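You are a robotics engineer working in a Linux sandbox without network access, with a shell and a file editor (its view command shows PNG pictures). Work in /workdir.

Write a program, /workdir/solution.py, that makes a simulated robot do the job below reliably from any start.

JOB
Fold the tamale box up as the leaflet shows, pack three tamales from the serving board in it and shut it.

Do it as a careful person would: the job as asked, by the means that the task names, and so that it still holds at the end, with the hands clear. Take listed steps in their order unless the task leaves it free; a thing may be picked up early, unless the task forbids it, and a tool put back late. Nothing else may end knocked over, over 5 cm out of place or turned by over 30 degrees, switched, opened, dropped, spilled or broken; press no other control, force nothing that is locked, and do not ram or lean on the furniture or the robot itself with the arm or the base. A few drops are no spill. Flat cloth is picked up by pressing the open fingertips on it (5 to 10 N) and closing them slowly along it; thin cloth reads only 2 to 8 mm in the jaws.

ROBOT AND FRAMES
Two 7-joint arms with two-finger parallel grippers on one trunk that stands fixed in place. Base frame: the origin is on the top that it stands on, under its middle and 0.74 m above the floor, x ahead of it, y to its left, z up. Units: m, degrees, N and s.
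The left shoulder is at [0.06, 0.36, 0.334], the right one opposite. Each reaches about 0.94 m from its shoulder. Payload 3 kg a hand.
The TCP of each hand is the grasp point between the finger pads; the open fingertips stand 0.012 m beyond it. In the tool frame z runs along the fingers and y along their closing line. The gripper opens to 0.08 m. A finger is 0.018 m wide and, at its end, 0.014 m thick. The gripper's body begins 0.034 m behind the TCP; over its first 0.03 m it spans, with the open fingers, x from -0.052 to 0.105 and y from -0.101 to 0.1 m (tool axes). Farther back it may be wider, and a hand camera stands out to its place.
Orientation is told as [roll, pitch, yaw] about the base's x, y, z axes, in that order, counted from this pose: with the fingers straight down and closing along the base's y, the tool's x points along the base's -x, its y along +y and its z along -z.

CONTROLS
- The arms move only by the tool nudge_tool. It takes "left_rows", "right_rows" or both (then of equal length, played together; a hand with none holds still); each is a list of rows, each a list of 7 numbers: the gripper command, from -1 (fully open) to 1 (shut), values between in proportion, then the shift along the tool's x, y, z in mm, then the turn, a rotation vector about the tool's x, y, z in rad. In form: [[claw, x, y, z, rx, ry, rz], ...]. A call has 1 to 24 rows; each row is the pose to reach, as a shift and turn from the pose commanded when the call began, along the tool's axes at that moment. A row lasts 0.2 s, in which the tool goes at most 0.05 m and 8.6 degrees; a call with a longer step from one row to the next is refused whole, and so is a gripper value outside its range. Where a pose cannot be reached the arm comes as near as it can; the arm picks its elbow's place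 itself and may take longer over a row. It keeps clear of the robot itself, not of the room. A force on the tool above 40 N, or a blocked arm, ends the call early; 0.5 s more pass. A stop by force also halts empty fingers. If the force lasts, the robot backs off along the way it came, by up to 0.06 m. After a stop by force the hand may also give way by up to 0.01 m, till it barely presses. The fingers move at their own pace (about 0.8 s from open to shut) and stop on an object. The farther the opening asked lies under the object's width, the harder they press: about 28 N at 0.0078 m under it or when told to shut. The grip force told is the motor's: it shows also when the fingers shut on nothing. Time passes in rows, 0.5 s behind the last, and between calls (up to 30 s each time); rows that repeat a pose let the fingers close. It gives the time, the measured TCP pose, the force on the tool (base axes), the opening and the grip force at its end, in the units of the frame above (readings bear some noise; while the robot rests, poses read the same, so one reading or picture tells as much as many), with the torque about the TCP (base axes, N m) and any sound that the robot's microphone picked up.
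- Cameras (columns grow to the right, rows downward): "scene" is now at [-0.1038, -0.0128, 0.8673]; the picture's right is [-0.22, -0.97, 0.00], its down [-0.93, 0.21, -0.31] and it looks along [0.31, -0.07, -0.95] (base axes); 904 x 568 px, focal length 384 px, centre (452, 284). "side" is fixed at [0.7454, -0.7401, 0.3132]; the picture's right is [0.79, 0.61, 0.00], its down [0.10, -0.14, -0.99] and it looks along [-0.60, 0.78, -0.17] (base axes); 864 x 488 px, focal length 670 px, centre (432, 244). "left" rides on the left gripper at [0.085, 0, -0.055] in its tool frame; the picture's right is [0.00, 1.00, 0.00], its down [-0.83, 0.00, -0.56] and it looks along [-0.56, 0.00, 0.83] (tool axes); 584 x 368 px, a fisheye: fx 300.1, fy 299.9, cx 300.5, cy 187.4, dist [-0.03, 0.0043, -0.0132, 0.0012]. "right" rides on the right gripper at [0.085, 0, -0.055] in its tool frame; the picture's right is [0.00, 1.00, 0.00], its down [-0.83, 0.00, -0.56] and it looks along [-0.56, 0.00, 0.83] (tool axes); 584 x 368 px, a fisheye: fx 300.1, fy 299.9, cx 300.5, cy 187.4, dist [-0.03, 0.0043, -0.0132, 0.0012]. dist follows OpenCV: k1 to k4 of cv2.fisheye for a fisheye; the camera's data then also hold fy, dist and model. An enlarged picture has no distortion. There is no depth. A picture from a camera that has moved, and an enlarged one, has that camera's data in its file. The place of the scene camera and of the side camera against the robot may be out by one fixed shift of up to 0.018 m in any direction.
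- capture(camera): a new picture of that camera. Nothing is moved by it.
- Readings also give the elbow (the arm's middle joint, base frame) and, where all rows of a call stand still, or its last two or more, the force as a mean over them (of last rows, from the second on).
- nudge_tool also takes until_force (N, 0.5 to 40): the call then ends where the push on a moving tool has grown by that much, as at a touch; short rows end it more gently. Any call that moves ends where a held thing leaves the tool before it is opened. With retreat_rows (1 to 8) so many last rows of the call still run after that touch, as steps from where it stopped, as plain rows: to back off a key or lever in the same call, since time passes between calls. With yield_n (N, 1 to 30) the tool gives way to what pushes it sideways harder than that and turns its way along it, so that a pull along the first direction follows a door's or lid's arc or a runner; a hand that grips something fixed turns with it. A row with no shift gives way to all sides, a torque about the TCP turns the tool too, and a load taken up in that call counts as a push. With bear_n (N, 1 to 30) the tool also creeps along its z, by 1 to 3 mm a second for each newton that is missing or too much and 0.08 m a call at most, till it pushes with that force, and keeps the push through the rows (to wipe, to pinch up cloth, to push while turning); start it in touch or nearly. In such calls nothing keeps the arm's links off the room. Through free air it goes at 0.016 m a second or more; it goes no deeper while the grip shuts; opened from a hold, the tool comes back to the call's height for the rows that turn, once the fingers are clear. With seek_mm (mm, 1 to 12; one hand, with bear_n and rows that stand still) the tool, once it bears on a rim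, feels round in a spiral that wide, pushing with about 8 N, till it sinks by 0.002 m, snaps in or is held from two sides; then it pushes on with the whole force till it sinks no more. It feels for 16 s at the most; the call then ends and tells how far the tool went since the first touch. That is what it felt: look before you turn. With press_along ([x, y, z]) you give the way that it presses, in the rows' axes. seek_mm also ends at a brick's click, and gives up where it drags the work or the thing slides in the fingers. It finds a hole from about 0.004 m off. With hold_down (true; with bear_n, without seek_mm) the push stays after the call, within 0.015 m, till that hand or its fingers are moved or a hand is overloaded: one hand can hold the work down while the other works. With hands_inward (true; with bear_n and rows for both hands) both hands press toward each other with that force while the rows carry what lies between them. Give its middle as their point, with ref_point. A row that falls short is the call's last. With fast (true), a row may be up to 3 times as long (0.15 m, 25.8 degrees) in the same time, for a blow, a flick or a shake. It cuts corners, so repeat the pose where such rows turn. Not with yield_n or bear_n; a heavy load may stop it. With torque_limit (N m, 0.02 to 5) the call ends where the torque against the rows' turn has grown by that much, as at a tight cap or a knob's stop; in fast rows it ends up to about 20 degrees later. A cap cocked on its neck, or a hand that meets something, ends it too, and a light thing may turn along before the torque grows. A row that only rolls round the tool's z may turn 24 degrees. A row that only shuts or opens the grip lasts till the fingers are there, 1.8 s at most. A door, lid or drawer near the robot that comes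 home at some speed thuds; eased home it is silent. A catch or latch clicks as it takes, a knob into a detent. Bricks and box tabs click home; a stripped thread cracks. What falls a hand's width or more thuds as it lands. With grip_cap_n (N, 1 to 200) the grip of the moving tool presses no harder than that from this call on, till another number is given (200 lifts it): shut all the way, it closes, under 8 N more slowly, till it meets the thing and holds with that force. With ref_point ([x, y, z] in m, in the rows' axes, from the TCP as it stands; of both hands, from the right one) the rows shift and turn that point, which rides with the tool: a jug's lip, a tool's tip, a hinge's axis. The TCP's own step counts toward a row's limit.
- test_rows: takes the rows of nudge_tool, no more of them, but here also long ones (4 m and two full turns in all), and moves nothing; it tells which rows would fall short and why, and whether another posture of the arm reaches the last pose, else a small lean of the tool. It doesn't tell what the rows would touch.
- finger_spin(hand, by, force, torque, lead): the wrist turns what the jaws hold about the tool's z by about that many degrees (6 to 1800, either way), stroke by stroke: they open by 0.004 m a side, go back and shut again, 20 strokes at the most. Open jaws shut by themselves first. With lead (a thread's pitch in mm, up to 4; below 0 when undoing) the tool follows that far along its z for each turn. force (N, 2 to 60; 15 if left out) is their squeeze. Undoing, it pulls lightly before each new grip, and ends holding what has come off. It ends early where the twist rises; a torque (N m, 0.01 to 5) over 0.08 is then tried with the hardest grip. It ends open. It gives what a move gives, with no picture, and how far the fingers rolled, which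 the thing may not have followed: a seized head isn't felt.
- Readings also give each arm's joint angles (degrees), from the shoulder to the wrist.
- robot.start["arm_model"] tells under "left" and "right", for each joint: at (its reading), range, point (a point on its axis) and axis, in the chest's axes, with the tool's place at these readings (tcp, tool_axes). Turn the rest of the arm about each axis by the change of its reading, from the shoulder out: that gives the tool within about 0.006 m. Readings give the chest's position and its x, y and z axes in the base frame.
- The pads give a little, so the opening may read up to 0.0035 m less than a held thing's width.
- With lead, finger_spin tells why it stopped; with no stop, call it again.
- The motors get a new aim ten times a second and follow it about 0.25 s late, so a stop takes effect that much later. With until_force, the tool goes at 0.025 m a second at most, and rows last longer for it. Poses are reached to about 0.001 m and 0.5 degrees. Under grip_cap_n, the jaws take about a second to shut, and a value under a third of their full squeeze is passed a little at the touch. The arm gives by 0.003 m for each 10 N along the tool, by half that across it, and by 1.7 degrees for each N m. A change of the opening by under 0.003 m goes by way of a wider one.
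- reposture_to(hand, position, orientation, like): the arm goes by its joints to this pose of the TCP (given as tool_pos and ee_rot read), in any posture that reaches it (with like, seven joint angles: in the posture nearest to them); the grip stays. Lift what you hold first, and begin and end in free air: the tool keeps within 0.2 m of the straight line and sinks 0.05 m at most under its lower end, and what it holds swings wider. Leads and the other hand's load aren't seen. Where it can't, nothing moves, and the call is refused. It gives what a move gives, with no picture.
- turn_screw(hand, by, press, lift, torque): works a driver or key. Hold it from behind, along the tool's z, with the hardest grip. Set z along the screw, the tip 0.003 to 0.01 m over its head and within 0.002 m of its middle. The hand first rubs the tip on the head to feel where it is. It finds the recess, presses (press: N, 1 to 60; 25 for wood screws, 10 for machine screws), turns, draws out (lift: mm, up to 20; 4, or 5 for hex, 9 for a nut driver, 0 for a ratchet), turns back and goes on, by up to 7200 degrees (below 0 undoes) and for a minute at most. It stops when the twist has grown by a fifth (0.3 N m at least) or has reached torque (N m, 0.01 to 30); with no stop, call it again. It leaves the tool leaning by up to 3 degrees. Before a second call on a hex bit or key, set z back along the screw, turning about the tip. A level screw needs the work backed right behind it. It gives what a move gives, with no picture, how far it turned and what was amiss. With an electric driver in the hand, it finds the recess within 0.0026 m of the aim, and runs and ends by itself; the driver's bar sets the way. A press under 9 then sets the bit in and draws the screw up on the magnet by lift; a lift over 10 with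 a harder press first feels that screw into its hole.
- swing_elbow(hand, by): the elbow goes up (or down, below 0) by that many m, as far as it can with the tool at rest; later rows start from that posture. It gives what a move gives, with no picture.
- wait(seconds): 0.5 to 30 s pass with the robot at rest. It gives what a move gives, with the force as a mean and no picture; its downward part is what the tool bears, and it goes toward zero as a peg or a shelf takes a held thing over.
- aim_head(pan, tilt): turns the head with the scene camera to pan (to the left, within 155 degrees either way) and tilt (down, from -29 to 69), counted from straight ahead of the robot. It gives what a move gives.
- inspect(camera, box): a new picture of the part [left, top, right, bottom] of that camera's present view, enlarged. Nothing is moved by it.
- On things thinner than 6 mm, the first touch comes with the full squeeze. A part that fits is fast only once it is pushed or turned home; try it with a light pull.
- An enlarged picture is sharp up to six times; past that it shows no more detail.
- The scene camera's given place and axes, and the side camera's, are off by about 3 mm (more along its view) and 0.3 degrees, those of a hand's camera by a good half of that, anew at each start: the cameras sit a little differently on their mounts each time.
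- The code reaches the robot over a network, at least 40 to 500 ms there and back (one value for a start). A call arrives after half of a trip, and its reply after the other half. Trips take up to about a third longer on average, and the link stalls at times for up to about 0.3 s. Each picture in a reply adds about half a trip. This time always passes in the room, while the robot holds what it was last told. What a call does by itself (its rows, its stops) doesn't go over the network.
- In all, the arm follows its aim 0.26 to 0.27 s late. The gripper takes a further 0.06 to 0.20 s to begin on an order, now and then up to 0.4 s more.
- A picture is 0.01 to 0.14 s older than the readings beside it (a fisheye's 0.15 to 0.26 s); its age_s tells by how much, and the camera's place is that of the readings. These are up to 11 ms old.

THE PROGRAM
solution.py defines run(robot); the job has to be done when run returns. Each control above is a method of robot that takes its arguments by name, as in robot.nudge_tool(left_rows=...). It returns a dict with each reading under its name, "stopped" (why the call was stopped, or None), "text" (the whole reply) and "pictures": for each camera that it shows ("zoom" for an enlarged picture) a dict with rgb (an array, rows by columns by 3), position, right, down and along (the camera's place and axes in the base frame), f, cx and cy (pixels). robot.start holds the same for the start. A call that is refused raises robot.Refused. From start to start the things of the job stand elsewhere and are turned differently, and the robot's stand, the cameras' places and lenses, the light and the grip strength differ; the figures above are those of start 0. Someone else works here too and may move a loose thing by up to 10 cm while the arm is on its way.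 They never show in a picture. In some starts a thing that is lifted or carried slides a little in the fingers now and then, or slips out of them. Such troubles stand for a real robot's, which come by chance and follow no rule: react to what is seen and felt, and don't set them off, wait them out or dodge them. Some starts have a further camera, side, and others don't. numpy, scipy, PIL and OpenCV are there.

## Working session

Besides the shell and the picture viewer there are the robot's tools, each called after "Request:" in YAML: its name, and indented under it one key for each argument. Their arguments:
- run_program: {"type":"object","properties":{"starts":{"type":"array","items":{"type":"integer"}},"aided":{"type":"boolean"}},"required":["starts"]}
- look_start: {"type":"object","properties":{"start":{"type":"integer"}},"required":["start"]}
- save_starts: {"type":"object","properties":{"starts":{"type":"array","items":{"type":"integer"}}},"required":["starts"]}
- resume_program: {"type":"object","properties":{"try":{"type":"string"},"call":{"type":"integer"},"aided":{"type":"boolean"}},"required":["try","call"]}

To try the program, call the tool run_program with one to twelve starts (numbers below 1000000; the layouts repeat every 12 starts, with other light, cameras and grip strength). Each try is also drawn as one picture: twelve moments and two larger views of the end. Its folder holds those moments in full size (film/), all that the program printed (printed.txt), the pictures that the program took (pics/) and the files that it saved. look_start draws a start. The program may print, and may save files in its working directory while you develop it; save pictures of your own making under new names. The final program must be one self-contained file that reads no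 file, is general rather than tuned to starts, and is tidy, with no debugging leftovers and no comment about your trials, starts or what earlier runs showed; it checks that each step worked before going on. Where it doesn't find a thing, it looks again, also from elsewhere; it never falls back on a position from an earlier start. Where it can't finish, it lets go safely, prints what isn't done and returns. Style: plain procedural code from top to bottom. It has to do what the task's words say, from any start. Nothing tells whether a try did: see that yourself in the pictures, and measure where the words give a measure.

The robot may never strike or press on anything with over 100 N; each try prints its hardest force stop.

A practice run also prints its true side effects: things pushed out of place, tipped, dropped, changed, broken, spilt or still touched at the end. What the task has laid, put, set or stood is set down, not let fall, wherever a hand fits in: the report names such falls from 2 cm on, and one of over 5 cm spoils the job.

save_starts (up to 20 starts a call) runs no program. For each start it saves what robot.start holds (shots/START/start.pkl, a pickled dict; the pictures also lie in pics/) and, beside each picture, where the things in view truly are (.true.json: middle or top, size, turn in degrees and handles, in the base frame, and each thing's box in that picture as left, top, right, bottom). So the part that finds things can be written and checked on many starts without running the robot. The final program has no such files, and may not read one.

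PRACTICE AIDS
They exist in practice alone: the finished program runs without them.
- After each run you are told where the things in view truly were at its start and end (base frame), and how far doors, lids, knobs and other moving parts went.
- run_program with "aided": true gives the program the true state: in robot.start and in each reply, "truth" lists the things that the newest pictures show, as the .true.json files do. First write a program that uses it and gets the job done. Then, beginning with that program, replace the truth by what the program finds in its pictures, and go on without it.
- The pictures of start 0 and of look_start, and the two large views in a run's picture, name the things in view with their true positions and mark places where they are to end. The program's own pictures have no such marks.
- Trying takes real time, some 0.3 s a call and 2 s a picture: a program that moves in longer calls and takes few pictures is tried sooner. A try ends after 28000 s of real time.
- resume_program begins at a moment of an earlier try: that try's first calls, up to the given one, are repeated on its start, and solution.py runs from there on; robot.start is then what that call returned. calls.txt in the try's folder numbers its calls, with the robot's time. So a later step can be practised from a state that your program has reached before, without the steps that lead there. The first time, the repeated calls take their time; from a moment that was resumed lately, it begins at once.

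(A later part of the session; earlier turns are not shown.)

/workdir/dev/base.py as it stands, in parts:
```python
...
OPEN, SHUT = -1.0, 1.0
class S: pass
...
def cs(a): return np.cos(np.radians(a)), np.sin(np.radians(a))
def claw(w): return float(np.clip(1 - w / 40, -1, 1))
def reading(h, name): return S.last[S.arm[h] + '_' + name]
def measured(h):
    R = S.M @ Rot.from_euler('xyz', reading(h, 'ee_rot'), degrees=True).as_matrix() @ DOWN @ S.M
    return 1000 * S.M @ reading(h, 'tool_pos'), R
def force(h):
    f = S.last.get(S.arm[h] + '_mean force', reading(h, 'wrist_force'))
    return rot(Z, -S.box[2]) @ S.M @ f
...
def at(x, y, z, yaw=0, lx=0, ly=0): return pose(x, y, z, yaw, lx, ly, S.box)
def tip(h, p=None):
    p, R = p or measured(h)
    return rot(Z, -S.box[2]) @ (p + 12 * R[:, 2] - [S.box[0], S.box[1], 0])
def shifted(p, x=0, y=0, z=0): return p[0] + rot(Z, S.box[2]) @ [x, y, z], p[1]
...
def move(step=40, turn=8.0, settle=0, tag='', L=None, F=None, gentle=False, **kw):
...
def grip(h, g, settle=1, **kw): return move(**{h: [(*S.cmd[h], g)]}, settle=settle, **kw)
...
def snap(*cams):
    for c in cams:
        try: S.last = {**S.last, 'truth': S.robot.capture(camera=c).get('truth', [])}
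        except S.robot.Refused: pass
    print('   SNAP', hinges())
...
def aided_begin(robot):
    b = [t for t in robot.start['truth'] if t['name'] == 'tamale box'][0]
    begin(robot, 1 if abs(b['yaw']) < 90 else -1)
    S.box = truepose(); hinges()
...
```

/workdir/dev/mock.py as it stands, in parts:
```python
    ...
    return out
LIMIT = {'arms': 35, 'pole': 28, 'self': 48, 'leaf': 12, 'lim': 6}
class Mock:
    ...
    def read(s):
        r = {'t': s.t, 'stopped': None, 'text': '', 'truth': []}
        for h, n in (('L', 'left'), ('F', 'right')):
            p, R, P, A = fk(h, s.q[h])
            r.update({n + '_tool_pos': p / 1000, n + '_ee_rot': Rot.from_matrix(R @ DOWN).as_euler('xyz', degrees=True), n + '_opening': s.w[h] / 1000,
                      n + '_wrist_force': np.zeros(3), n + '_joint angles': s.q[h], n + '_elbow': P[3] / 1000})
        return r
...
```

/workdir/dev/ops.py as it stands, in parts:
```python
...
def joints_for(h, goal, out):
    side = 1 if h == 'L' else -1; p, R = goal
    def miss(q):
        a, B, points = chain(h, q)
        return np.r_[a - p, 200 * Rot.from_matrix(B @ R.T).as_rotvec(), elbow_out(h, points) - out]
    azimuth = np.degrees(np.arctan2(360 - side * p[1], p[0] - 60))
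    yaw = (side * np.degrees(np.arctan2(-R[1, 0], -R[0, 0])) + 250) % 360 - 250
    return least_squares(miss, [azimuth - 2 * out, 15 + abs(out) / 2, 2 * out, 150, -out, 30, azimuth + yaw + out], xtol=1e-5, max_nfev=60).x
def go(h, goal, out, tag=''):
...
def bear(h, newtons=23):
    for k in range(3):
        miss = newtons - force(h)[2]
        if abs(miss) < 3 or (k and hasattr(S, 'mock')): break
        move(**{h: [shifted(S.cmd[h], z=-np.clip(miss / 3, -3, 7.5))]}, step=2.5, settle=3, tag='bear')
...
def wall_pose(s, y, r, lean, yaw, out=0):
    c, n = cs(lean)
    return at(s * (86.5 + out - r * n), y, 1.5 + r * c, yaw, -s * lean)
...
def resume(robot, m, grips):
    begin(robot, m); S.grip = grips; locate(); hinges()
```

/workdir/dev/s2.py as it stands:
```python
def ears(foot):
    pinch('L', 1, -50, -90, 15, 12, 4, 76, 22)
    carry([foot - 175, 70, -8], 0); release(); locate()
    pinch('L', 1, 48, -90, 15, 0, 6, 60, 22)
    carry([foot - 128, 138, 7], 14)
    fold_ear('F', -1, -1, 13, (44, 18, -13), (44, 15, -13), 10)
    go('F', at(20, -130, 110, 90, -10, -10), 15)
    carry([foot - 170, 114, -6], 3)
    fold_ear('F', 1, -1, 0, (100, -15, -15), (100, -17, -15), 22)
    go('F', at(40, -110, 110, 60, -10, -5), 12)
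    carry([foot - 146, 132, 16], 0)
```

View /workdir/start0/pics/000_scene.png

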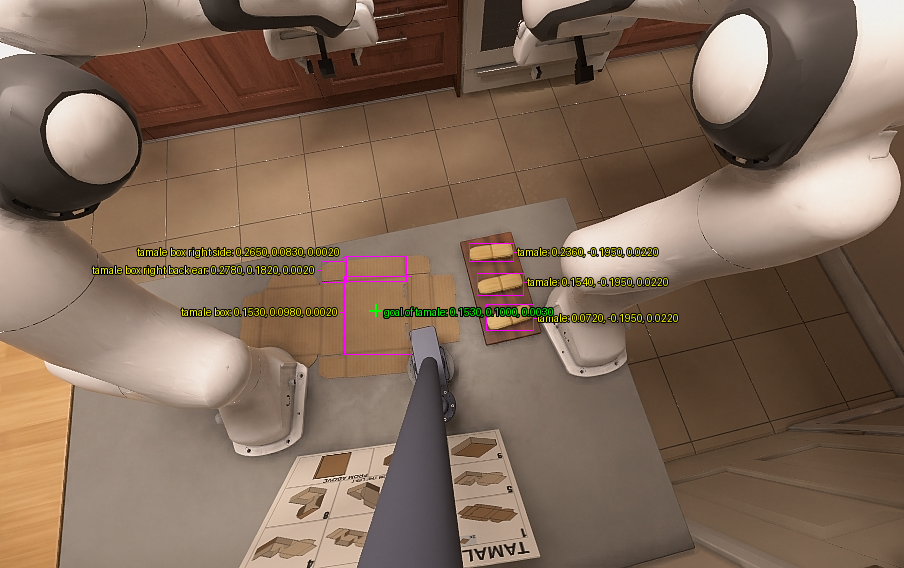

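```bash
cd /workdir; ls runs/051_start7/pics; cat dev/last.sh; tail -12 runs/051_start7/printed.txt | cut -c1-250; cat dev/mont.py; cat dev/util.py; ls shots/7 shots/7/pics
```

```text
135_side.json
135_side.png
#!/bin/bash
d=runs/$(ls runs | tail -1); echo $d; cut -c1-${2:-190} $d/printed.txt | tail -${1:-60}
release t=177 L=[98.0 -50.0 87.8] e=[1.5 -0.0 1.3] f=[-0.3 0.4 0.1] q4,5=145,-75  | Fs=64 Ns=59 box=[193.0 67.0 -8.0]
pinch t=191 L=[86.5 48.0 24.3] e=[-0.0 0.0 0.8] f=[0.7 1.5 7.1] q4,5=157,-68  | Fs=90 Ns=59 box=[193.0 66.0 -8.0]
carry t=194 L=[80.4 47.2 23.7] e=[-0.8 -0.8 0.8] f=[-0.8 -0.8 3.6] q4,5=160,-112  | Fs=104 Ns=59 box=[241.0 137.0 7.0]
ear60 t=204 F=[-67.5 -90.3 35.2] e=[-1.0 -0.3 -0.8] f=[-2.0 -1.4 -1.4] q4,5=151,26  | Fs=104 Nfe=84 Ns=86 box=[242.0 137.0 7.0]
earmax t=206 F=[-63.9 -57.3 35.9] e=[-0.1 0.8 -0.1] f=[0.1 -0.5 0.5] q4,5=146,23  | Fs=104 Nfe=132 Ns=64 box=[242.0 137.0 7.0]
earoff t=210 F=[-137.3 -108.0 94.4] e=[-1.2 -2.0 -0.6] f=[1.1 -0.3 0.8] q4,5=160,48  | Fs=104 Nfe=68 Ns=56 box=[242.0 137.0 7.0]
carry t=216 L=[84.3 47.8 24.3] e=[-1.1 -0.2 0.8] f=[1.3 1.6 6.2] q4,5=161,-82  | Fs=93 Nfe=68 box=[199.0 114.0 -6.0]
ear60 t=223 F=[53.1 -90.8 35.2] e=[-0.5 -0.8 -0.8] f=[1.2 -0.9 0.5] q4,5=148,-112  | Ffe=72 Fs=92 Nfe=68 box=[196.0 116.0 -7.0]
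earmax t=226 F=[51.8 -57.9 36.2] e=[1.0 0.1 0.2] f=[2.3 -1.9 4.4] q4,5=144,-109  | Ffe=144 Fs=92 Nfe=82 Ns=56 box=[196.0 116.0 -7.0]
earoff t=229 F=[114.1 -107.3 95.2] e=[0.1 -1.3 0.2] f=[0.2 0.9 0.0] q4,5=150,-97  | Ffe=101 Fs=92 Ns=56 box=[198.0 114.0 -6.0]
carry t=233 L=[85.8 48.2 24.1] e=[-0.7 0.2 0.6] f=[-0.3 -1.3 8.1] q4,5=165,-75  | Ffe=75 Fs=90 Nfe=68 Ns=56 box=[223.0 131.0 16.0]
   SNAP Ffe=75 Fs=90 Nfe=68 box=[223.0 131.0 16.0]
import sys
from PIL import Image
def mont(files,cols=2,w=None,out='/tmp/m.png'):
    ims=[Image.open(f).convert('RGB') for f in files]
    w=w or max(i.width for i in ims)
    ims=[i.resize((w,int(i.height*w/i.width)),Image.LANCZOS) for i in ims]
    h=max(i.height for i in ims); rows=(len(ims)+cols-1)//cols
    W=Image.new('RGB',(w*cols,h*rows))
    for k,i in enumerate(ims): W.paste(i,((k%cols)*w,(k//cols)*h))
    W.save(out)
if __name__=='__main__': mont(sys.argv[3:],int(sys.argv[1]),int(sys.argv[2]))
import numpy as np, json, cv2
from PIL import Image
def load(p):
    c=json.load(open(p[:-4]+'.json')); c['rgb']=np.array(Image.open(p).convert('RGB')); return c
def project(c,P):
    P=np.asarray(P,float)
    d=P-np.array(c['position']); x=d@np.array(c['right']); y=d@np.array(c['down']); z=d@np.array(c['along'])
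    if c.get('model')=='fisheye':
        r=np.hypot(x,y)+1e-12; th=np.arctan2(r,z); k=c['dist']
        td=th*(1+k[0]*th**2+k[1]*th**4+k[2]*th**6+k[3]*th**8)
        return np.stack([c['f']*td*x/r+c['cx'],c['fy']*td*y/r+c['cy']],-1)
    return np.stack([c['f']*x/z+c['cx'],c['f']*y/z+c['cy']],-1)
def rect(c,cx,cy,yaw,xr,yr,res,z=0.003):
    xs=np.arange(xr[0],xr[1],res); ys=np.arange(yr[1],yr[0],-res)
    X,Y=np.meshgrid(xs,ys); a=np.radians(yaw)
    P=np.stack([cx+X*np.cos(a)-Y*np.sin(a),cy+X*np.sin(a)+Y*np.cos(a),X*0+z],-1)
    uv=project(c,P).astype(np.float32)
    return cv2.remap(c['rgb'],uv[...,0],uv[...,1],cv2.INTER_CUBIC)
shots/7:
pics
start.pkl

shots/7/pics:
000_left.json
000_left.png
000_left.true.json
000_right.json
000_right.png
000_right.true.json
000_scene.json
000_scene.png
000_scene.true.json
000_side.json
000_side.png
000_side.true.json
```

View /workdir/runs/051_start7/film/11_234s.png

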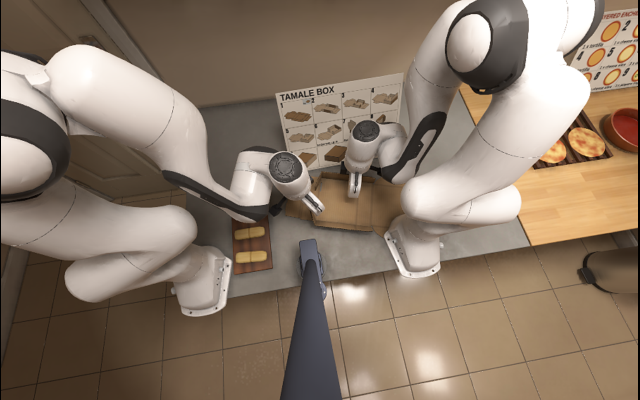

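View /workdir/runs/051_start7/pics/135_side.png

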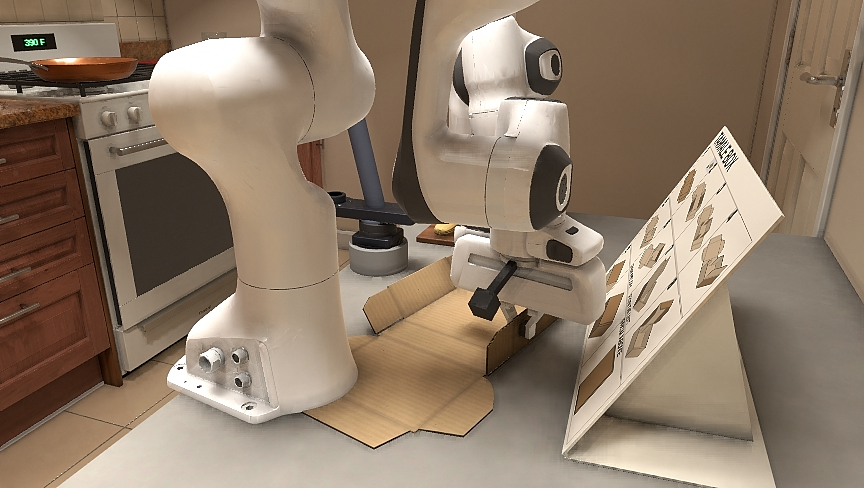

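```bash
cd /workdir; cat shots/7/pics/000_scene.true.json | head -c 3500; ls runs/*/pics/*zoom* | head
```

```text
{"time_s": 0.0, "things": [{"name": "tamale box", "centre": [0.139, -0.133, 0.002], "size": [0.173, 0.148, 0.003], "yaw": 174.0, "tilt": 0, "foot_top_z": [0.0, 0.003], "box": [453, 282, 518, 351]}, {"name": "tamale", "centre": [0.146, 0.195, 0.022], "size": [0.036, 0.104, 0.02], "yaw": -180.0, "tilt": 0, "foot_top_z": [0.012, 0.032], "box": [331, 322, 375, 341]}, {"name": "tamale box inside", "top": [0.139, -0.135, 0.003], "size": [0.146, 0.111], "yaw": 174.0}, {"name": "tamale", "centre": [0.228, 0.195, 0.022], "size": [0.036, 0.104, 0.02], "yaw": -175.0, "tilt": 0, "foot_top_z": [0.012, 0.032], "box": [330, 290, 372, 311]}, {"name": "tamale", "centre": [0.064, 0.195, 0.022], "size": [0.036, 0.104, 0.02], "yaw": 175.0, "tilt": 0, "foot_top_z": [0.012, 0.032], "box": [333, 356, 378, 374]}, {"name": "box leaflet", "centre": [0.466, -0.182, 0.133], "size": [0.42, 0.193, 0.265], "yaw": -87.0, "tilt": 0, "foot_top_z": [0.0, 0.265], "box": [389, 103, 572, 247]}, {"name": "door lever", "centre": [0.772, 0.612, 0.281], "handles": [[0.694, 0.642, 0.282]], "moves": "turns", "axis": [-1.0, 0.0, 0.0], "pivot": [0.752, 0.572, 0.28], "now": -0.0, "shut_open": [0.0, 40.0]}, {"name": "tamale box left front ear", "centre": [0.261, -0.045, 0.002], "handles": [[0.253, -0.021, 0.002]], "moves": "turns", "axis": [1.0, -0.1, 0.0], "pivot": [0.259, -0.074, 0.002], "now": -0.0, "shut_open": [90.0, 0.0], "box": [431, 267, 454, 285]}, {"name": "serving board", "centre": [0.146, 0.195, 0.006], "size": [0.13, 0.26, 0.012], "yaw": -90.0, "tilt": 0, "foot_top_z": [0.0, 0.012], "box": [326, 280, 386, 390]}, {"name": "tamale box left side", "centre": [0.252, -0.144, 0.002], "moves": "turns",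 "axis": [-0.1, -1.0, 0.0], "pivot": [0.225, -0.142, 0.002], "now": -0.0, "shut_open": [90.0, 0.0], "box": [453, 264, 508, 285]}]}runs/002_start8/pics/001_zoom.json
runs/002_start8/pics/001_zoom.png
runs/002_start8/pics/002_zoom.json
runs/002_start8/pics/002_zoom.png
runs/002_start8/pics/003_zoom.json
runs/002_start8/pics/003_zoom.png
runs/002_start8/pics/004_zoom.json
runs/002_start8/pics/004_zoom.png
runs/002_start8/pics/005_zoom.json
runs/002_start8/pics/005_zoom.png
```

```bash
cd /workdir; export OMP_NUM_THREADS=1; sed -i "s/'self': 48/'self': 53/" dev/mock.py
cat > dev/s3.py <<'E'
def P(x, y, z, w=0, lx=0, ly=0, yaw=0):
    """Pose that has the outer corner of the finger on the box's side at a point."""
    p, R = at(x, y, z, yaw, lx, ly); return p - R[:, 1] * (w / 2 + 14), R, claw(w)
def front_up(x, push=5):
    go('F', P(x, -196, 60)[:2], 10)
    move(F=[P(x, -196, 12)], step=18, settle=1); move(F=[P(x, -196, 3)], step=3, settle=2)
    offset = tip('F')[2] - 3
    move(F=[P(x, -196, -0.6 - offset)], step=0.6, settle=2, tag='land', gentle=True)
    low = 0.7 - min(offset, 1.0) * 0.5; y = -183 + push / 3
    move(F=[P(x, -196, low), P(x, -196, low), P(x, y, low)], step=1.0, settle=3, tag='push')
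    for k in range(3):
        miss = push + force('F')[1]
        if miss < 1 or hasattr(S, 'mock'): break
        y += min(miss / 2, 3); move(F=[P(x, y, low)], step=1.0, settle=2, tag='push')
    arc = lambda a: P(x, y + 109 * (1 - cs(a)[0]), low + 105 * cs(a)[1])
    for a0 in (0, 20, 40): move(F=[arc(a) for a in np.arange(a0 + 2, a0 + 21, 2)], settle=1, tag='arc')
E
cat > dev/e30.py <<'E'
def main(robot):
    resume(robot, -1, {'L': SHUT, 'F': SHUT}); S.hold = ('L', 1, 48, -90, 22); S.lean = 0
    bear('L', 15)
    front_up(0); snap('side', 'left')
E
cat > /tmp/mk.py <<'E'
def main(robot):
    aided_begin(robot); S.box = np.array([223, 131, 16.]); S.hold = ('L', 1, 48, -90, 22); S.lean = 0
    robot.q['L'] = joints_for('L', wall_pose(1, 48, 22, 0, -90), 12); robot.q['F'] = joints_for('F', at(40, -110, 110, 60, -10, -5), 12); robot.w = {'L': 3, 'F': 0}
    S.last = robot.read(); S.cmd = {h: measured(h) for h in 'LF'}
    front_up(float(sys.argv[4]))
E
cat dev/s3.py /tmp/mk.py > dev/x.py; for x in -15 10 ; do echo x $x; python3 dev/mock.py x 370 v $x; done
cat dev/base.py dev/ops.py dev/s1.py dev/s2.py dev/s3.py dev/e30.py > solution.py
```

```text
x -15
land     t=10 F[266,-75,11] q[11,25,28,153,-72,12,92]  
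push     t=15 F[262,-61,13] q[12,26,30,152,-70,13,92]  
arc      t=18 F[261,-55,49] q[3,19,41,156,-54,15,80]  
arc      t=21 F[255,-36,80] q[-7,14,57,157,-38,19,70]  
arc      t=24 F[247,-9,104] q[-11,12,67,155,-29,23,67]  
x 10
land     t=10 F[290,-68,11] q[13,26,25,151,-64,12,84]  
push     t=15 F[286,-54,13] q[14,26,27,150,-62,13,84]  
arc      t=18 F[285,-48,49] q[5,20,38,154,-49,16,74]  
arc      t=21 F[279,-29,80] q[-2,15,51,154,-36,20,66]  
arc      t=24 F[271,-2,104] q[-4,13,59,152,-28,24,63]  
```

```bash
cd /workdir; export OMP_NUM_THREADS=1; for x in 25 45 ; do echo x $x; python3 dev/mock.py x 370 v $x; done; sed -i 's/front_up(0)/front_up(15)/' dev/e30.py; cat dev/base.py dev/ops.py dev/s1.py dev/s2.py dev/s3.py dev/e30.py > solution.py
```

```text
x 25
land     t=10 F[305,-64,11] q[14,26,24,150,-59,12,79]  
push     t=15 F[301,-50,13] q[15,26,25,149,-58,13,79]  
arc      t=18 F[299,-44,49] q[7,20,36,152,-46,16,70]  
arc      t=21 F[294,-25,80] q[1,15,47,152,-34,20,64]  
arc      t=24 F[286,2,104] q[-1,13,54,150,-27,24,61]  
x 45
land     t=10 F[324,-58,11] q[15,26,23,148,-54,12,73]  
push     t=15 F[320,-44,13] q[16,27,24,147,-53,13,74]  
arc      t=18 F[318,-38,49] q[9,21,34,150,-42,17,66]  
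arc      t=21 F[313,-20,80] q[4,16,43,150,-32,21,61]  
arc      t=24 F[305,8,104] q[3,14,49,147,-26,25,59]  
```

Request:
resume_program:
  try: "051_start7"
  call: 101
  aided: true

```text
start 7: the program ran to its end; ended at 257 s after 12 calls; force stops 1, the hardest at 40 N; side effects: tamale box left side is still touched; picture: runs/052_start7/film.png
truly, at the start (base frame, m): tamale box middle [0.139, -0.133, 0.002], turned 174.0 degrees; tamale middle [0.146, 0.195, 0.022], turned -180.0 degrees; tamale box inside top [0.139, -0.135, 0.003], turned 174.0 degrees; tamale middle [0.228, 0.195, 0.022], turned -175.0 degrees; tamale middle [0.064, 0.195, 0.022], turned 175.0 degrees; box leaflet middle [0.466, -0.182, 0.133], turned -87.0 degrees; door lever middle [0.772, 0.612, 0.281], turned to -0.0 degrees (shut 0.0, open 40.0); tamale box left front ear middle [0.261, -0.045, 0.002], turned to -0.0 degrees (shut 90.0, open 0.0); serving board middle [0.146, 0.195, 0.006], turned -90.0 degrees; tamale box left side middle [0.252, -0.144, 0.002], turned to -0.0 degrees (shut 90.0, open 0.0)
truly, at the end (base frame, m): tamale box middle [0.224, -0.132, 0.002], turned 164.0 degrees; tamale middle [0.146, 0.195, 0.022], turned -180.0 degrees; tamale box inside top [0.223, -0.133, 0.003], turned 164.0 degrees; tamale middle [0.228, 0.195, 0.022], turned -175.0 degrees; tamale middle [0.064, 0.195, 0.022], turned 175.0 degrees; tamale box left side middle [0.307, -0.156, 0.028], turned to 89.5 degrees (shut 90.0, open 0.0); tamale box left back ear middle [0.28, -0.252, 0.028], turned to 0.0 degrees (shut 90.0, open 0.0); tamale box wall top middle [0.26, -0.006, 0.002], turned to -0.4 degrees (shut 90.0, open 0.0); tamale box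 inner wall middle [0.268, 0.022, 0.002], turned to -0.4 degrees (shut 90.0, open 0.0); tamale box back wall middle [0.196, -0.229, 0.002], turned to 0.2 degrees (shut 90.0, open 0.0); tamale box left front ear middle [0.302, -0.072, 0.028], turned to 73.2 degrees (shut 90.0, open 0.0); tamale box front wall middle [0.252, -0.035, 0.002], turned to 0.4 degrees (shut 90.0, open 0.0); tamale box right front ear middle [0.17, -0.032, 0.039], turned to 68.3 degrees (shut 90.0, open 0.0); tamale box left lid wing middle [0.267, -0.352, 0.002], turned to 0.1 degrees (shut 90.0, open 0.0); box leaflet middle [0.466, -0.182, 0.133], turned -87.0 degrees; tamale box lid middle [0.17, -0.32, 0.002], turned to -0.1 degrees (shut 90.0, open 0.0)
truly, parts that move: door lever turns from 0 (shut) to 40 (open) degrees: -0 at the start, -0 to -0 on the way, -0 at the end; tamale box left front ear turns from 90 (shut) to 0 (open) degrees: -0 at the start, -0 to 141.3 on the way, 73.2 at the end; tamale box left side turns from 90 (shut) to 0 (open) degrees: -0 at the start, -0 to 105.1 on the way, 89.5 at the end; tamale box front wall turns from 90 (shut) to 0 (open) degrees: 0.1 at the start, -0 to 10.8 on the way, 0.4 at the end; tamale box left back ear turns from 90 (shut) to 0 (open) degrees: 0 at the start, 0 to 0 on the way, 0 at the end; tamale box back wall turns from 90 (shut) to 0 (open) degrees: 0 at the start, -0.2 to 0.3 on the way, 0.2 at the end; tamale box wall top turns from 90 (shut) to 0 (open) degrees: 0.4 at the start, -0.4 to 9.2 on the way, -0.4 at the end; tamale box inner wall turns from 90 (shut) to 0 (open) degrees: -0 at the start, -0.4 to 8.3 on the way, -0.4 at the end
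bear t=236 L=[86.6 48.2 24.3] e=[0.4 0.2 1.1] f=[-1.8 -2.1 17.7] q4,5=165,-75  | Ffe=73 Fs=89 Nfe=68 Ns=56 box=[224.0 131.0 16.0]
land t=244 F=[13.9 -210.2 0.2] e=[-1.1 -0.2 0.4] f=[0.4 -0.3 0.3] q4,5=151,-60  | Ffe=73 Fs=89 Nfe=68 box=[224.0 131.0 16.0]
push t=248 F=[14.3 -197.2 0.6] e=[-0.7 -1.9 -0.3] f=[-0.2 -4.4 0.1] q4,5=150,-59  | Ffe=73 Fs=89 Nfe=68 box=[223.0 132.0 16.0]
arc t=251 F=[15.1 -190.0 37.3] e=[0.1 -1.3 0.5] f=[-0.6 -3.1 0.1] q4,5=153,-46  | front=11 inner=8 Ffe=73 Fs=89 Nfe=68 top=9 box=[224.0 132.0 16.0]
arc t=254 F=[14.2 -170.7 68.7] e=[-0.8 -0.9 0.3] f=[-0.2 0.3 -0.1] q4,5=154,-33  | Ffe=73 Fs=89 Nfe=68 box=[224.0 132.0 16.0]
arc t=257 F=[13.8 -141.2 92.2] e=[-1.2 -0.3 0.4] f=[-0.5 -0.4 -0.1] q4,5=151,-26  | Ffe=73 Fs=90 Nfe=68 box=[224.0 132.0 16.0]
   SNAP Ffe=73 Fs=90 Nfe=68 box=[224.0 132.0 16.0]
```

```bash
cd /workdir; export OMP_NUM_THREADS=1
cat > dev/s3.py <<'E'
def P(x, y, z, w=0, lx=0, ly=0, yaw=0):
    """Pose that has the outer corner of the finger on the box's side at a point."""
    p, R = at(x, y, z, yaw, lx, ly); return p - R[:, 1] * (w / 2 + 14), R, claw(w)
def front_up(x, push=5):
    go('F', P(x, -196, 60)[:2], 10)
    move(F=[P(x, -196, 12)], step=18, settle=1); move(F=[P(x, -196, 3)], step=3, settle=2)
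    offset = tip('F')[2] - 3
    move(F=[P(x, -196, -0.6 - offset)], step=0.6, settle=2, tag='land', gentle=True)
    low = 0.7 - min(offset, 1.0) * 0.5; y = -183 + push / 3
    move(F=[P(x, -196, low), P(x, -196, low), P(x, y, low)], step=1.0, settle=3, tag='push')
    for k in range(3):
        miss = push + force('F')[1]
        if miss < 1 or hasattr(S, 'mock'): break
        y += min(miss / 2, 3); move(F=[P(x, y, low)], step=1.0, settle=2, tag='push')
    curl = lambda a: P(x, y + 109 - 51.5 * cs(a)[0] - 7 * cs(1.85 * a)[0] - 50.5 * cs(2.6 * a)[0] + a / 8, low + 51.5 * cs(a)[1] + 7 * cs(1.85 * a)[1] + 49 * cs(2.6 * a)[1])
    move(F=[curl(a) for a in np.arange(1, 14.5, 1)], settle=1, tag='arc')
    move(F=[P(x, -150, 54), P(x, -130, 58)], step=4, settle=1, tag='B')
def roll(x0, x):
    for p in ((x0 * 0.6 + x * 0.4, -100, 74, 10, -3, -3), (x, -65, 84, 25, -7, -8), (x, -38, 78, 36, -7, -8), (x, -24, 58, 44, -7, -8), (x, -22, 44, 44, -7, -6), (x, -26, 32, 38, -7, -4),
              (x, -32, 22, 31, -7, -2), (x, -42, 18, 21, -7, 0), (x, -53, 18, 9, -7, 0)):
        move(F=[P(*p)], step=4, settle=2, tag='roll'); print('     ', p[1:4], round(1000 * reading('F', 'opening')), S.last.get('sound', ''), [k for k in S.last if 'sound' in k or 'micro' in k])
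E
cat > dev/e30.py <<'E'
def main(robot):
    resume(robot, -1, {'L': SHUT, 'F': SHUT}); S.hold = ('L', 1, 48, -90, 22); S.lean = 0
    bear('L', 15)
    front_up(-15); roll(-15, -55); snap('side', 'left'); grip('F', SHUT, 3, tag='shut'); print(S.last['text']); snap('side', 'left')
E
sed -i 's/front_up(float(sys.argv\[4\]))/front_up(-15); roll(-15, float(sys.argv[4]))/' /tmp/mk.py
cat dev/s3.py /tmp/mk.py > dev/x.py; for x in -55 ; do echo x $x; python3 dev/mock.py x 370 v $x | grep -v '^   '; done
cat dev/base.py dev/ops.py dev/s1.py dev/s2.py dev/s3.py dev/e30.py > solution.py
```

```text
x -55
land     t=10 F[266,-75,11] q[11,25,28,153,-72,12,92]  
push     t=15 F[262,-61,13] q[12,26,30,152,-70,13,92]  
arc      t=19 F[259,-48,57] q[1,18,45,157,-50,16,77]  
B        t=22 F[248,-12,70] q[2,19,50,153,-45,20,78]  
roll     t=25 F[226,7,85] q[5,15,52,155,-45,16,83]  
roll     t=29 F[195,26,92] q[16,13,44,155,-58,9,98]  
roll     t=31 F[189,47,85] q[20,17,41,151,-62,11,103]  
roll     t=34 F[186,57,65] q[26,22,35,147,-71,12,111]  
roll     t=36 F[185,59,52] q[28,24,34,146,-71,14,112]  
roll     t=38 F[185,58,42] q[30,26,34,144,-71,17,113]  
roll     t=40 F[186,56,33] q[30,27,33,144,-71,19,113] !! arms=35(hand/hand)
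roll     t=41 F[187,51,30] q[30,27,34,144,-69,21,111]  
roll     t=43 F[188,47,30] q[30,27,33,144,-70,21,112]  
```

Request:
resume_program:
  try: "051_start7"
  call: 101
  aided: true

```text
start 7: the program ran to its end; ended at 276 s after 23 calls; force stops 0; side effects: tamale box left side is still touched; picture: runs/053_start7/film.png
truly, at the start (base frame, m): tamale box middle [0.139, -0.133, 0.002], turned 174.0 degrees; tamale middle [0.146, 0.195, 0.022], turned -180.0 degrees; tamale box inside top [0.139, -0.135, 0.003], turned 174.0 degrees; tamale middle [0.228, 0.195, 0.022], turned -175.0 degrees; tamale middle [0.064, 0.195, 0.022], turned 175.0 degrees; box leaflet middle [0.466, -0.182, 0.133], turned -87.0 degrees; door lever middle [0.772, 0.612, 0.281], turned to -0.0 degrees (shut 0.0, open 40.0); tamale box left front ear middle [0.261, -0.045, 0.002], turned to -0.0 degrees (shut 90.0, open 0.0); serving board middle [0.146, 0.195, 0.006], turned -90.0 degrees; tamale box left side middle [0.252, -0.144, 0.002], turned to -0.0 degrees (shut 90.0, open 0.0)
truly, at the end (base frame, m): tamale box middle [0.223, -0.132, 0.002], turned 164.0 degrees; tamale middle [0.146, 0.195, 0.022], turned -180.0 degrees; tamale box inside top [0.222, -0.134, 0.003], turned 164.0 degrees; tamale middle [0.228, 0.195, 0.022], turned -175.0 degrees; tamale middle [0.064, 0.195, 0.022], turned 175.0 degrees; tamale box right front ear middle [0.169, -0.026, 0.036], turned to 53.1 degrees (shut 90.0, open 0.0); tamale box left side middle [0.306, -0.156, 0.028], turned to 89.4 degrees (shut 90.0, open 0.0); tamale box left back ear middle [0.279, -0.252, 0.028], turned to 0.0 degrees (shut 90.0, open 0.0); tamale box front wall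 middle [0.25, -0.035, 0.002], turned to 0.0 degrees (shut 90.0, open 0.0); tamale box wall top middle [0.258, -0.007, 0.004], turned to 33.7 degrees (shut 90.0, open 0.0); tamale box right side middle [0.126, -0.105, 0.024], turned to 58.6 degrees (shut 90.0, open 0.0); tamale box inner wall middle [0.264, 0.017, 0.02], turned to -1.0 degrees (shut 90.0, open 0.0); tamale box back wall middle [0.196, -0.229, 0.002], turned to 0.2 degrees (shut 90.0, open 0.0); tamale box left front ear middle [0.301, -0.072, 0.028], turned to 73.0 degrees (shut 90.0, open 0.0); tamale box left lid wing middle [0.267, -0.352, 0.002], turned to 0.1 degrees (shut 90.0, open 0.0); box leaflet middle [0.466, -0.182, 0.133], turned -87.0 degrees
truly, parts that move: door lever turns from 0 (shut) to 40 (open) degrees: -0 at the start, -0 to -0 on the way, -0 at the end; tamale box left front ear turns from 90 (shut) to 0 (open) degrees: -0 at the start, -0 to 73.3 on the way, 73 at the end; tamale box left side turns from 90 (shut) to 0 (open) degrees: -0 at the start, -0 to 89.6 on the way, 89.4 at the end; tamale box left back ear turns from 90 (shut) to 0 (open) degrees: 0 at the start, 0 to 0 on the way, 0 at the end; tamale box right front ear turns from 90 (shut) to 0 (open) degrees: 68.3 at the start, 49.2 to 68.3 on the way, 53.1 at the end; tamale box back wall turns from 90 (shut) to 0 (open) degrees: 0.1 at the start, 0.1 to 0.2 on the way, 0.2 at the end; tamale box wall top turns from 90 (shut) to 0 (open) degrees: 0.4 at the start, 0.2 to 72.4 on the way, 33.7 at the end; tamale box front wall turns from 90 (shut) to 0 (open) degrees: -0 at the start, -0 to 10.6 on the way, 0 at the end
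t=261 F=[-54.8 -90.9 80.4] e=[-0.3 0.3 0.1] f=[-0.2 0.2 0.0] q4,5=155,-53  | Ffe=73 Fs=90 Nfe=68 Ns=56 top=34 box=[224.0 133.0 16.0]
      (-65, 84, 25) 25  []
roll t=263 F=[-54.1 -69.7 73.2] e=[0.3 -0.0 -0.4] f=[-0.1 0.1 0.3] q4,5=151,-60  | Ffe=73 Fs=90 Nfe=68 Ns=56 top=34 box=[224.0 132.0 16.0]
      (-38, 78, 36) 36  []
roll t=265 F=[-53.0 -61.8 55.7] e=[1.4 -2.1 2.7] f=[6.4 -5.8 9.9] q4,5=148,-67  | Ffe=73 Fs=89 Nfe=60 Ns=71 top=34 box=[218.0 136.0 12.0]
      (-24, 58, 44) 45  []
roll t=267 F=[-54.9 -58.0 40.8] e=[-0.3 -0.2 0.5] f=[0.1 0.1 -0.2] q4,5=145,-69  | Ffe=73 Fs=89 Nfe=53 Ns=60 top=34 box=[222.0 133.0 15.0]
      (-22, 44, 44) 44  []
roll t=269 F=[-55.0 -59.1 31.6] e=[-0.3 -0.2 1.9] f=[0.2 -0.5 1.5] q4,5=144,-69  | Ffe=73 Fs=89 Nfe=50 Ns=60 top=34 box=[223.0 133.0 15.0]
      (-26, 32, 38) 38  []
roll t=270 F=[-54.3 -61.9 21.3] e=[0.6 -0.4 0.3] f=[0.1 0.4 0.1] q4,5=143,-68  | Ffe=73 Fs=89 Nfe=49 Ns=59 top=34 box=[223.0 132.0 16.0]
      (-32, 22, 31) 31  []
roll t=272 F=[-54.6 -65.8 17.6] e=[0.4 0.7 -0.4] f=[-0.1 0.0 0.0] q4,5=143,-67  | Ffe=73 Fs=89 Nfe=50 Ns=59 top=34 box=[223.0 132.0 16.0]
      (-42, 18, 21) 21  []
roll t=273 F=[-55.8 -71.1 18.2] e=[-0.8 0.4 0.2] f=[-0.0 0.0 0.1] q4,5=144,-68  | Ffe=73 Fs=89 Nfe=50 Ns=59 top=34 box=[223.0 132.0 16.0]
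      (-53, 18, 9) 8  []
   SNAP Ffe=73 Fs=89 Nfe=50 Ns=59 top=34 box=[223.0 132.0 16.0]
shut t=275 F=[-55.8 -71.1 18.2] e=[-0.8 0.4 0.2] f=[0.0 -0.1 -0.1] q4,5=144,-68  | Ffe=73 Fs=89 Nfe=53 Ns=59 top=34 box=[223.0 132.0 16.0]
t: 275.2
left_tool_pos: [0.1886, -0.0469, 0.0301]
left_ee_rot: [-0.1, -6.9, -16.0]
left_wrist_force: [0.3, 0.3, 0.5]
left_mean force: [0.07, 0.09, -0.12]
left_ft_torque: [-0.01, 0.0, 0.01]
left_opening: 0.0002
left_grasp_force: 27.9
left_joint angles: [32.5, 26.3, 31.2, 144.4, -68.2, 19.5, 110.5]
left_elbow: [0.2099, 0.2165, 0.5874]
right_tool_pos: [0.2937, -0.2023, 0.0358]
right_ee_rot: [0.3, -0.3, 74.1]
right_wrist_force: [-1.6, -0.6, 12.7]
right_mean force: [-0.88, -0.74, 12.91]
right_ft_torque: [0.04, 0.07, 0.15]
right_opening: 0.0028
right_grasp_force: 37.1
right_joint angles: [-12.0, 14.4, 26.6, 165.6, -75.8, 6.2, 15.5]
right_elbow: [0.2142, -0.3534, 0.6234]
left joints allow a turn about the tool's z of: [320.0, -100.0]
chest position: [-0.0, -0.0, 0.3339]
chest axes: [[1.0, 0.0, 0.0001], [0.0, 1.0, -0.0001], [-0.0001, 0.0001, 1.0]]
head pan, tilt: [-8.9, 69.4]
stops so far: 1, the hardest at 40 N
   SNAP Ffe=73 Fs=89 Nfe=53 Ns=59 top=34 box=[223.0 132.0 16.0]
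```

```bash
cd /workdir; head -8 runs/053_start7/printed.txt | cut -c1-200; ls runs/053_start7/pics; python3 dev/mont.py 2 700 $(ls runs/053_start7/pics/*.png | head -2)
```

```text
bear t=236 L=[86.6 48.2 24.3] e=[0.4 0.2 1.1] f=[-1.8 -2.2 17.7] q4,5=165,-75  | Ffe=73 Fs=89 Nfe=68 Ns=56 box=[224.0 131.0 16.0]
land t=243 F=[-16.3 -210.3 0.5] e=[-1.3 -0.3 0.6] f=[0.4 -0.3 0.2] q4,5=153,-68  | Ffe=73 Fs=89 Nfe=68 box=[224.0 131.0 16.0]
push t=248 F=[-16.3 -196.8 0.3] e=[-1.3 -1.5 -0.6] f=[-1.0 -4.9 0.1] q4,5=152,-66  | Ffe=73 Fs=89 Nfe=68 box=[223.0 132.0 16.0]
arc t=252 F=[-15.8 -183.6 45.5] e=[-0.8 -2.1 -0.0] f=[-1.5 -5.9 1.3] q4,5=157,-46  | front=11 inner=14 Ffe=73 Fs=89 Nfe=68 top=15 box=[224.0 133.0 16.0]
B t=255 F=[-15.4 -145.1 59.0] e=[-0.4 -1.1 1.0] f=[-0.2 -3.2 2.3] q4,5=153,-40  | inner=13 Ffe=73 Fs=90 Nfe=68 top=72 box=[224.0 133.0 16.0]
roll t=258 F=[-31.5 -118.9 73.9] e=[-0.5 0.1 0.9] f=[0.2 0.2 0.3] q4,5=155,-40  | Ffe=73 Fs=90 Nfe=68 Ns=56 top=34 box=[224.0 133.0 16.0]
      (-100, 74, 10) 10  []
roll t=261 F=[-54.8 -90.9 80.4] e=[-0.3 0.3 0.1] f=[-0.2 0.2 0.0] q4,5=155,-53  | Ffe=73 Fs=90 Nfe=68 Ns=56 top=34 box=[224.0 133.0 16.0]
135_side.json
135_side.png
156_side.json
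156_side.png
157_left.json
157_left.png
159_side.json
159_side.png
160_left.json
160_left.png
```

View /tmp/m.png

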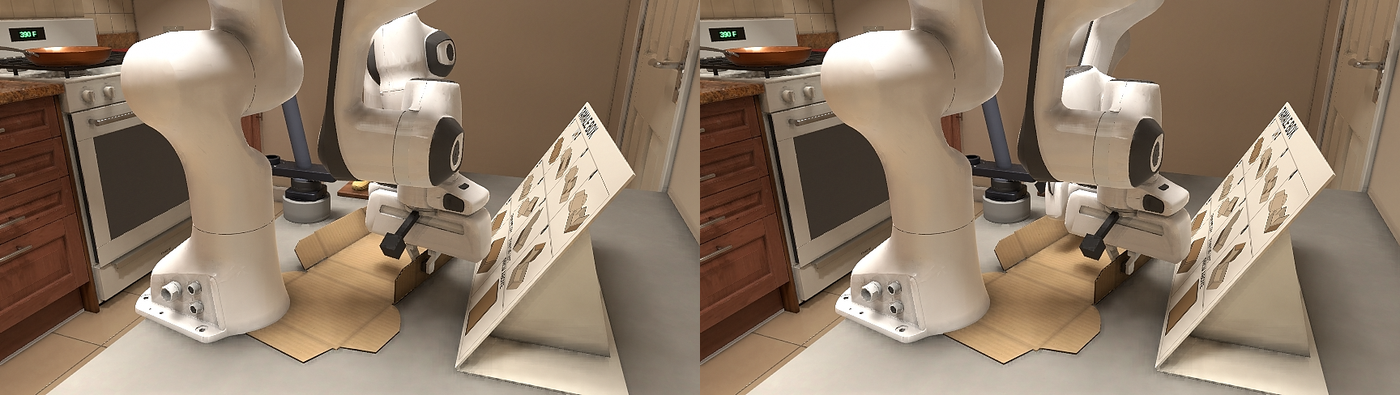

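```bash
cd /workdir; grep -E "(Fs|Ns|side|[LR]s)=1[2-9][0-9]" runs/*/printed.txt | cut -c1-260 | head -40
```

```text
runs/022_start0/printed.txt:over t=48 L=[74.9 35.4 19.2] e=[1.3 0.4 1.9] f=[1.5 -0.2 5.0]  | Fs=131 box=[164.0 100.0 -7.0]
runs/024_start0/printed.txt:over t=47 L=[71.9 34.9 15.2] e=[4.9 -0.1 4.6] f=[10.3 1.6 13.9]  | Fbe=-18 Ffe=-18 Fs=143 box=[164.0 99.0 -7.0]
```

```bash
cd /workdir; cut -c1-220 runs/024_start0/printed.txt | tail -22; cut -c1-220 runs/022_start0/printed.txt | tail -12; ls runs/024_start0/pics; grep -n "def main" -A40 runs/024_start0/solution.py | tail -32
```

```text
drag t=12 F=[19.5 0.1 3.3] e=[-1.5 1.3 2.1] f=[-2.9 -0.7 8.4]  | box=[166.0 97.0 -7.0]
hold t=22 F=[-74.2 5.9 2.9] e=[0.8 0.9 8.1] f=[-0.3 -5.3 21.5]  | box=[167.0 97.0 -8.0]
push t=33 L=[147.0 20.1 1.3] e=[4.5 0.1 1.9] f=[11.9 2.4 -0.4]  | box=[165.0 98.0 -8.0]
push t=35 L=[146.4 20.7 1.4] e=[5.1 0.7 2.0] f=[13.1 2.3 -0.5]  | box=[164.0 98.0 -8.0]
arc40 t=39 L=[136.1 19.7 32.2] e=[3.8 -0.3 1.9] f=[11.2 0.3 3.6]  | Fs=38 box=[164.0 98.0 -8.0]
100 t=43 L=[90.2 34.6 25.4] e=[1.7 -0.4 1.2] f=[4.9 -1.4 1.1]  | Fs=99 box=[164.0 99.0 -7.0]
over t=47 L=[71.9 34.9 15.2] e=[4.9 -0.1 4.6] f=[10.3 1.6 13.9]  | Fbe=-18 Ffe=-18 Fs=143 box=[164.0 99.0 -7.0]
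back t=51 L=[114.5 35.1 75.4] e=[0.5 0.1 0.4] f=[0.6 0.1 -0.1]  | Fbe=-6 Ffe=-6 Fs=78 box=[164.0 99.0 -7.0]
    L q [-49, 16, 83, 164, -51, 20, 75] elbow [187, 382, 638]
drag t=71 F=[77.6 5.8 3.3] e=[0.6 0.0 2.1] f=[-2.2 0.1 6.6]  | Fbe=-6 Ffe=-6 Fs=78 box=[217.0 98.0 -5.0]
drag t=81 F=[16.1 -1.7 3.4] e=[-0.1 1.2 2.2] f=[-2.0 0.5 5.6]  | Fbe=-6 Ffe=-6 Fs=78 box=[227.0 97.0 -5.0]
hold t=99 L=[51.7 10.8 3.0] e=[-0.3 0.8 8.2] f=[-0.8 6.1 26.7]  | Fbe=-6 Ffe=-6 Fs=78 box=[227.0 97.0 -5.0]
    L q [146, -47, -119, 154, -92, 40, -75] elbow [315, 444, 517]
push t=107 F=[-155.5 14.9 0.3] e=[-6.0 -0.1 0.9] f=[-0.4 -0.2 0.0] stopped in row 4 (right hand): the force on the tool passed its limit at 40 N (the readings are from after the stop); the commanded pose is now the measu
    L q [146, -47, -118, 154, -92, 40, -75] elbow [313, 444, 513]
    F q [55, 33, 26, 134, -43, 20, 34] elbow [160, -144, 556]
   SNAP Fbe=-6 Ffe=-6 Fs=78 box=[232.0 97.0 -5.0]
ABORTED
push t=34 L=[146.8 20.6 0.9] e=[3.0 0.6 1.5] f=[8.3 0.9 -0.3]  | box=[166.0 97.0 -7.0]
push t=36 L=[145.8 21.2 0.4] e=[4.3 1.2 1.0] f=[12.0 1.1 0.3]  | box=[165.0 98.0 -7.0]
push t=37 L=[145.3 21.1 0.3] e=[4.8 1.1 0.9] f=[13.9 2.1 -0.4]  | box=[164.0 98.0 -7.0]
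arc40 t=42 L=[134.7 20.2 32.1] e=[3.7 0.2 1.8] f=[10.2 0.8 3.2]  | Fs=38 box=[164.0 98.0 -8.0]
100 t=45 L=[91.9 35.5 30.0] e=[0.5 0.5 0.7] f=[4.2 -0.7 -0.2]  | Fs=91 box=[164.0 100.0 -7.0]
over t=48 L=[74.9 35.4 19.2] e=[1.3 0.4 1.9] f=[1.5 -0.2 5.0]  | Fs=131 box=[164.0 100.0 -7.0]
back t=53 L=[118.3 35.1 74.6] e=[0.3 0.1 -0.4] f=[0.8 0.6 -0.7]  | Fs=71 box=[164.0 100.0 -7.0]
drag t=67 F=[55.9 2.8 3.4] e=[-21.3 -1.7 2.8] f=[-0.3 0.7 0.4] stopped in row 8 (right hand): the force on the tool passed its limit at 40 N (the readings are from after the stop); the commanded pose is now the measured 
    L q [-93, 71, 118, 155, -56, 84, -25] elbow [110, 647, 472]
    F q [53, 29, 13, 137, -23, 15, 94] elbow [177, -169, 570]
   SNAP Fs=70 box=[196.0 99.0 -5.0]
ABORTED
000_left.json
000_left.png
000_right.json
000_right.png
000_scene.json
000_scene.png
000_side.json
000_side.png
061_side.json
061_side.png
173:def main(robot):
174-    aided_begin(robot)
175-    park('L', 'F')
176-    drag([168, 95])
177-    move(F=[(*at(-75, 5, 60, 15), OPEN)], settle=1)
178-    press('F', at(-75, 5, 3, 15), 27, tag='hold')
179-    move(L=[at(170, 0, 150, 0)])
180-    side('L', 1, 20, 35, 0, 0, 25, 15); posture('L')
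181-    park('L', via=[at(170, 0, 150, 0)]); lift('F', 75); locate()
182-    drag([228, 95]); move(F=[at(-60, 0, 120, 45), at(-130, 10, 120, 90)])
183-    move(L=[at(120, 20, 150, -180), (*at(52, 10, 70, -180), OPEN)], settle=1)
184-    press('L', at(52, 10, 3, -180), 27, tag='hold'); posture('L')
185-    side('F', -1, 15, 0, 90, 10, 0, 9); posture('F')
186-    snap('side')
```

```bash
cd /workdir; export OMP_NUM_THREADS=1; sed -n 100,112p runs/053_start7/calls.txt
python3 - <<'E'
s=open('dev/s3.py').read()
s=s[:s.index('def roll')]+'''def front_second(x0, x):
    move(F=[P(x0, -160, 56), P(x0, -190, 45), P(x0, -192, 13)], step=8, settle=1, tag='drop')
    for path in (((-178, 13), (-171, 16), (-160, 32)), ((-149, 47), (-130, 62)), ((-112, 70), (-95, 77))):
        move(F=[P(x0, *p) for p in path], step=4, settle=2, tag='up')
def roll(x0, x):
    for p in ((x0 * 0.5 + x * 0.5, -74, 81, 12, -3, -4), (x, -50, 78, 28, -7, -8), (x, -36, 70, 36, -7, -8), (x, -24, 58, 44, -7, -8), (x, -22, 44, 44, -7, -6), (x, -26, 32, 38, -7, -4),
              (x, -32, 22, 31, -7, -2), (x, -42, 18, 21, -7, 0), (x, -53, 18, 9, -7, 0)):
        move(F=[P(*p)], step=4, settle=2, tag=f'r{p[1]},{p[2]}'); heard()
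        if p[1] in (-36, -22): snap('left')
def heard():
    for line in S.last['text'].split('\\n'):
        if 'sound' in line or 'click' in line or 'heard' in line: print('      ', line)
'''
open('dev/s3.py','w').write(s)
E
cat > dev/e30.py <<'E'
def main(robot):
    resume(robot, -1, {'L': SHUT, 'F': SHUT}); S.hold = ('L', 1, 48, -90, 22); S.lean = 0; S.cmd['L'] = shifted(S.cmd['L'], z=-1.1)
    front_second(-15, -45); roll(-15, -45); grip('F', SHUT, 3, tag='shut'); heard(); snap('side', 'left')
E
cat dev/base.py dev/ops.py dev/s1.py dev/s2.py dev/s3.py dev/e30.py > solution.py
```

```text
100 233.4 s nudge_tool
101 233.5 s capture
102 234.8 s wait
103 236.2 s nudge_tool
104 238.0 s reposture_to
105 239.4 s nudge_tool
106 241.1 s nudge_tool
107 243.3 s nudge_tool
108 248.2 s nudge_tool
109 251.8 s nudge_tool
110 254.8 s nudge_tool
111 257.7 s nudge_tool
112 260.7 s nudge_tool
```

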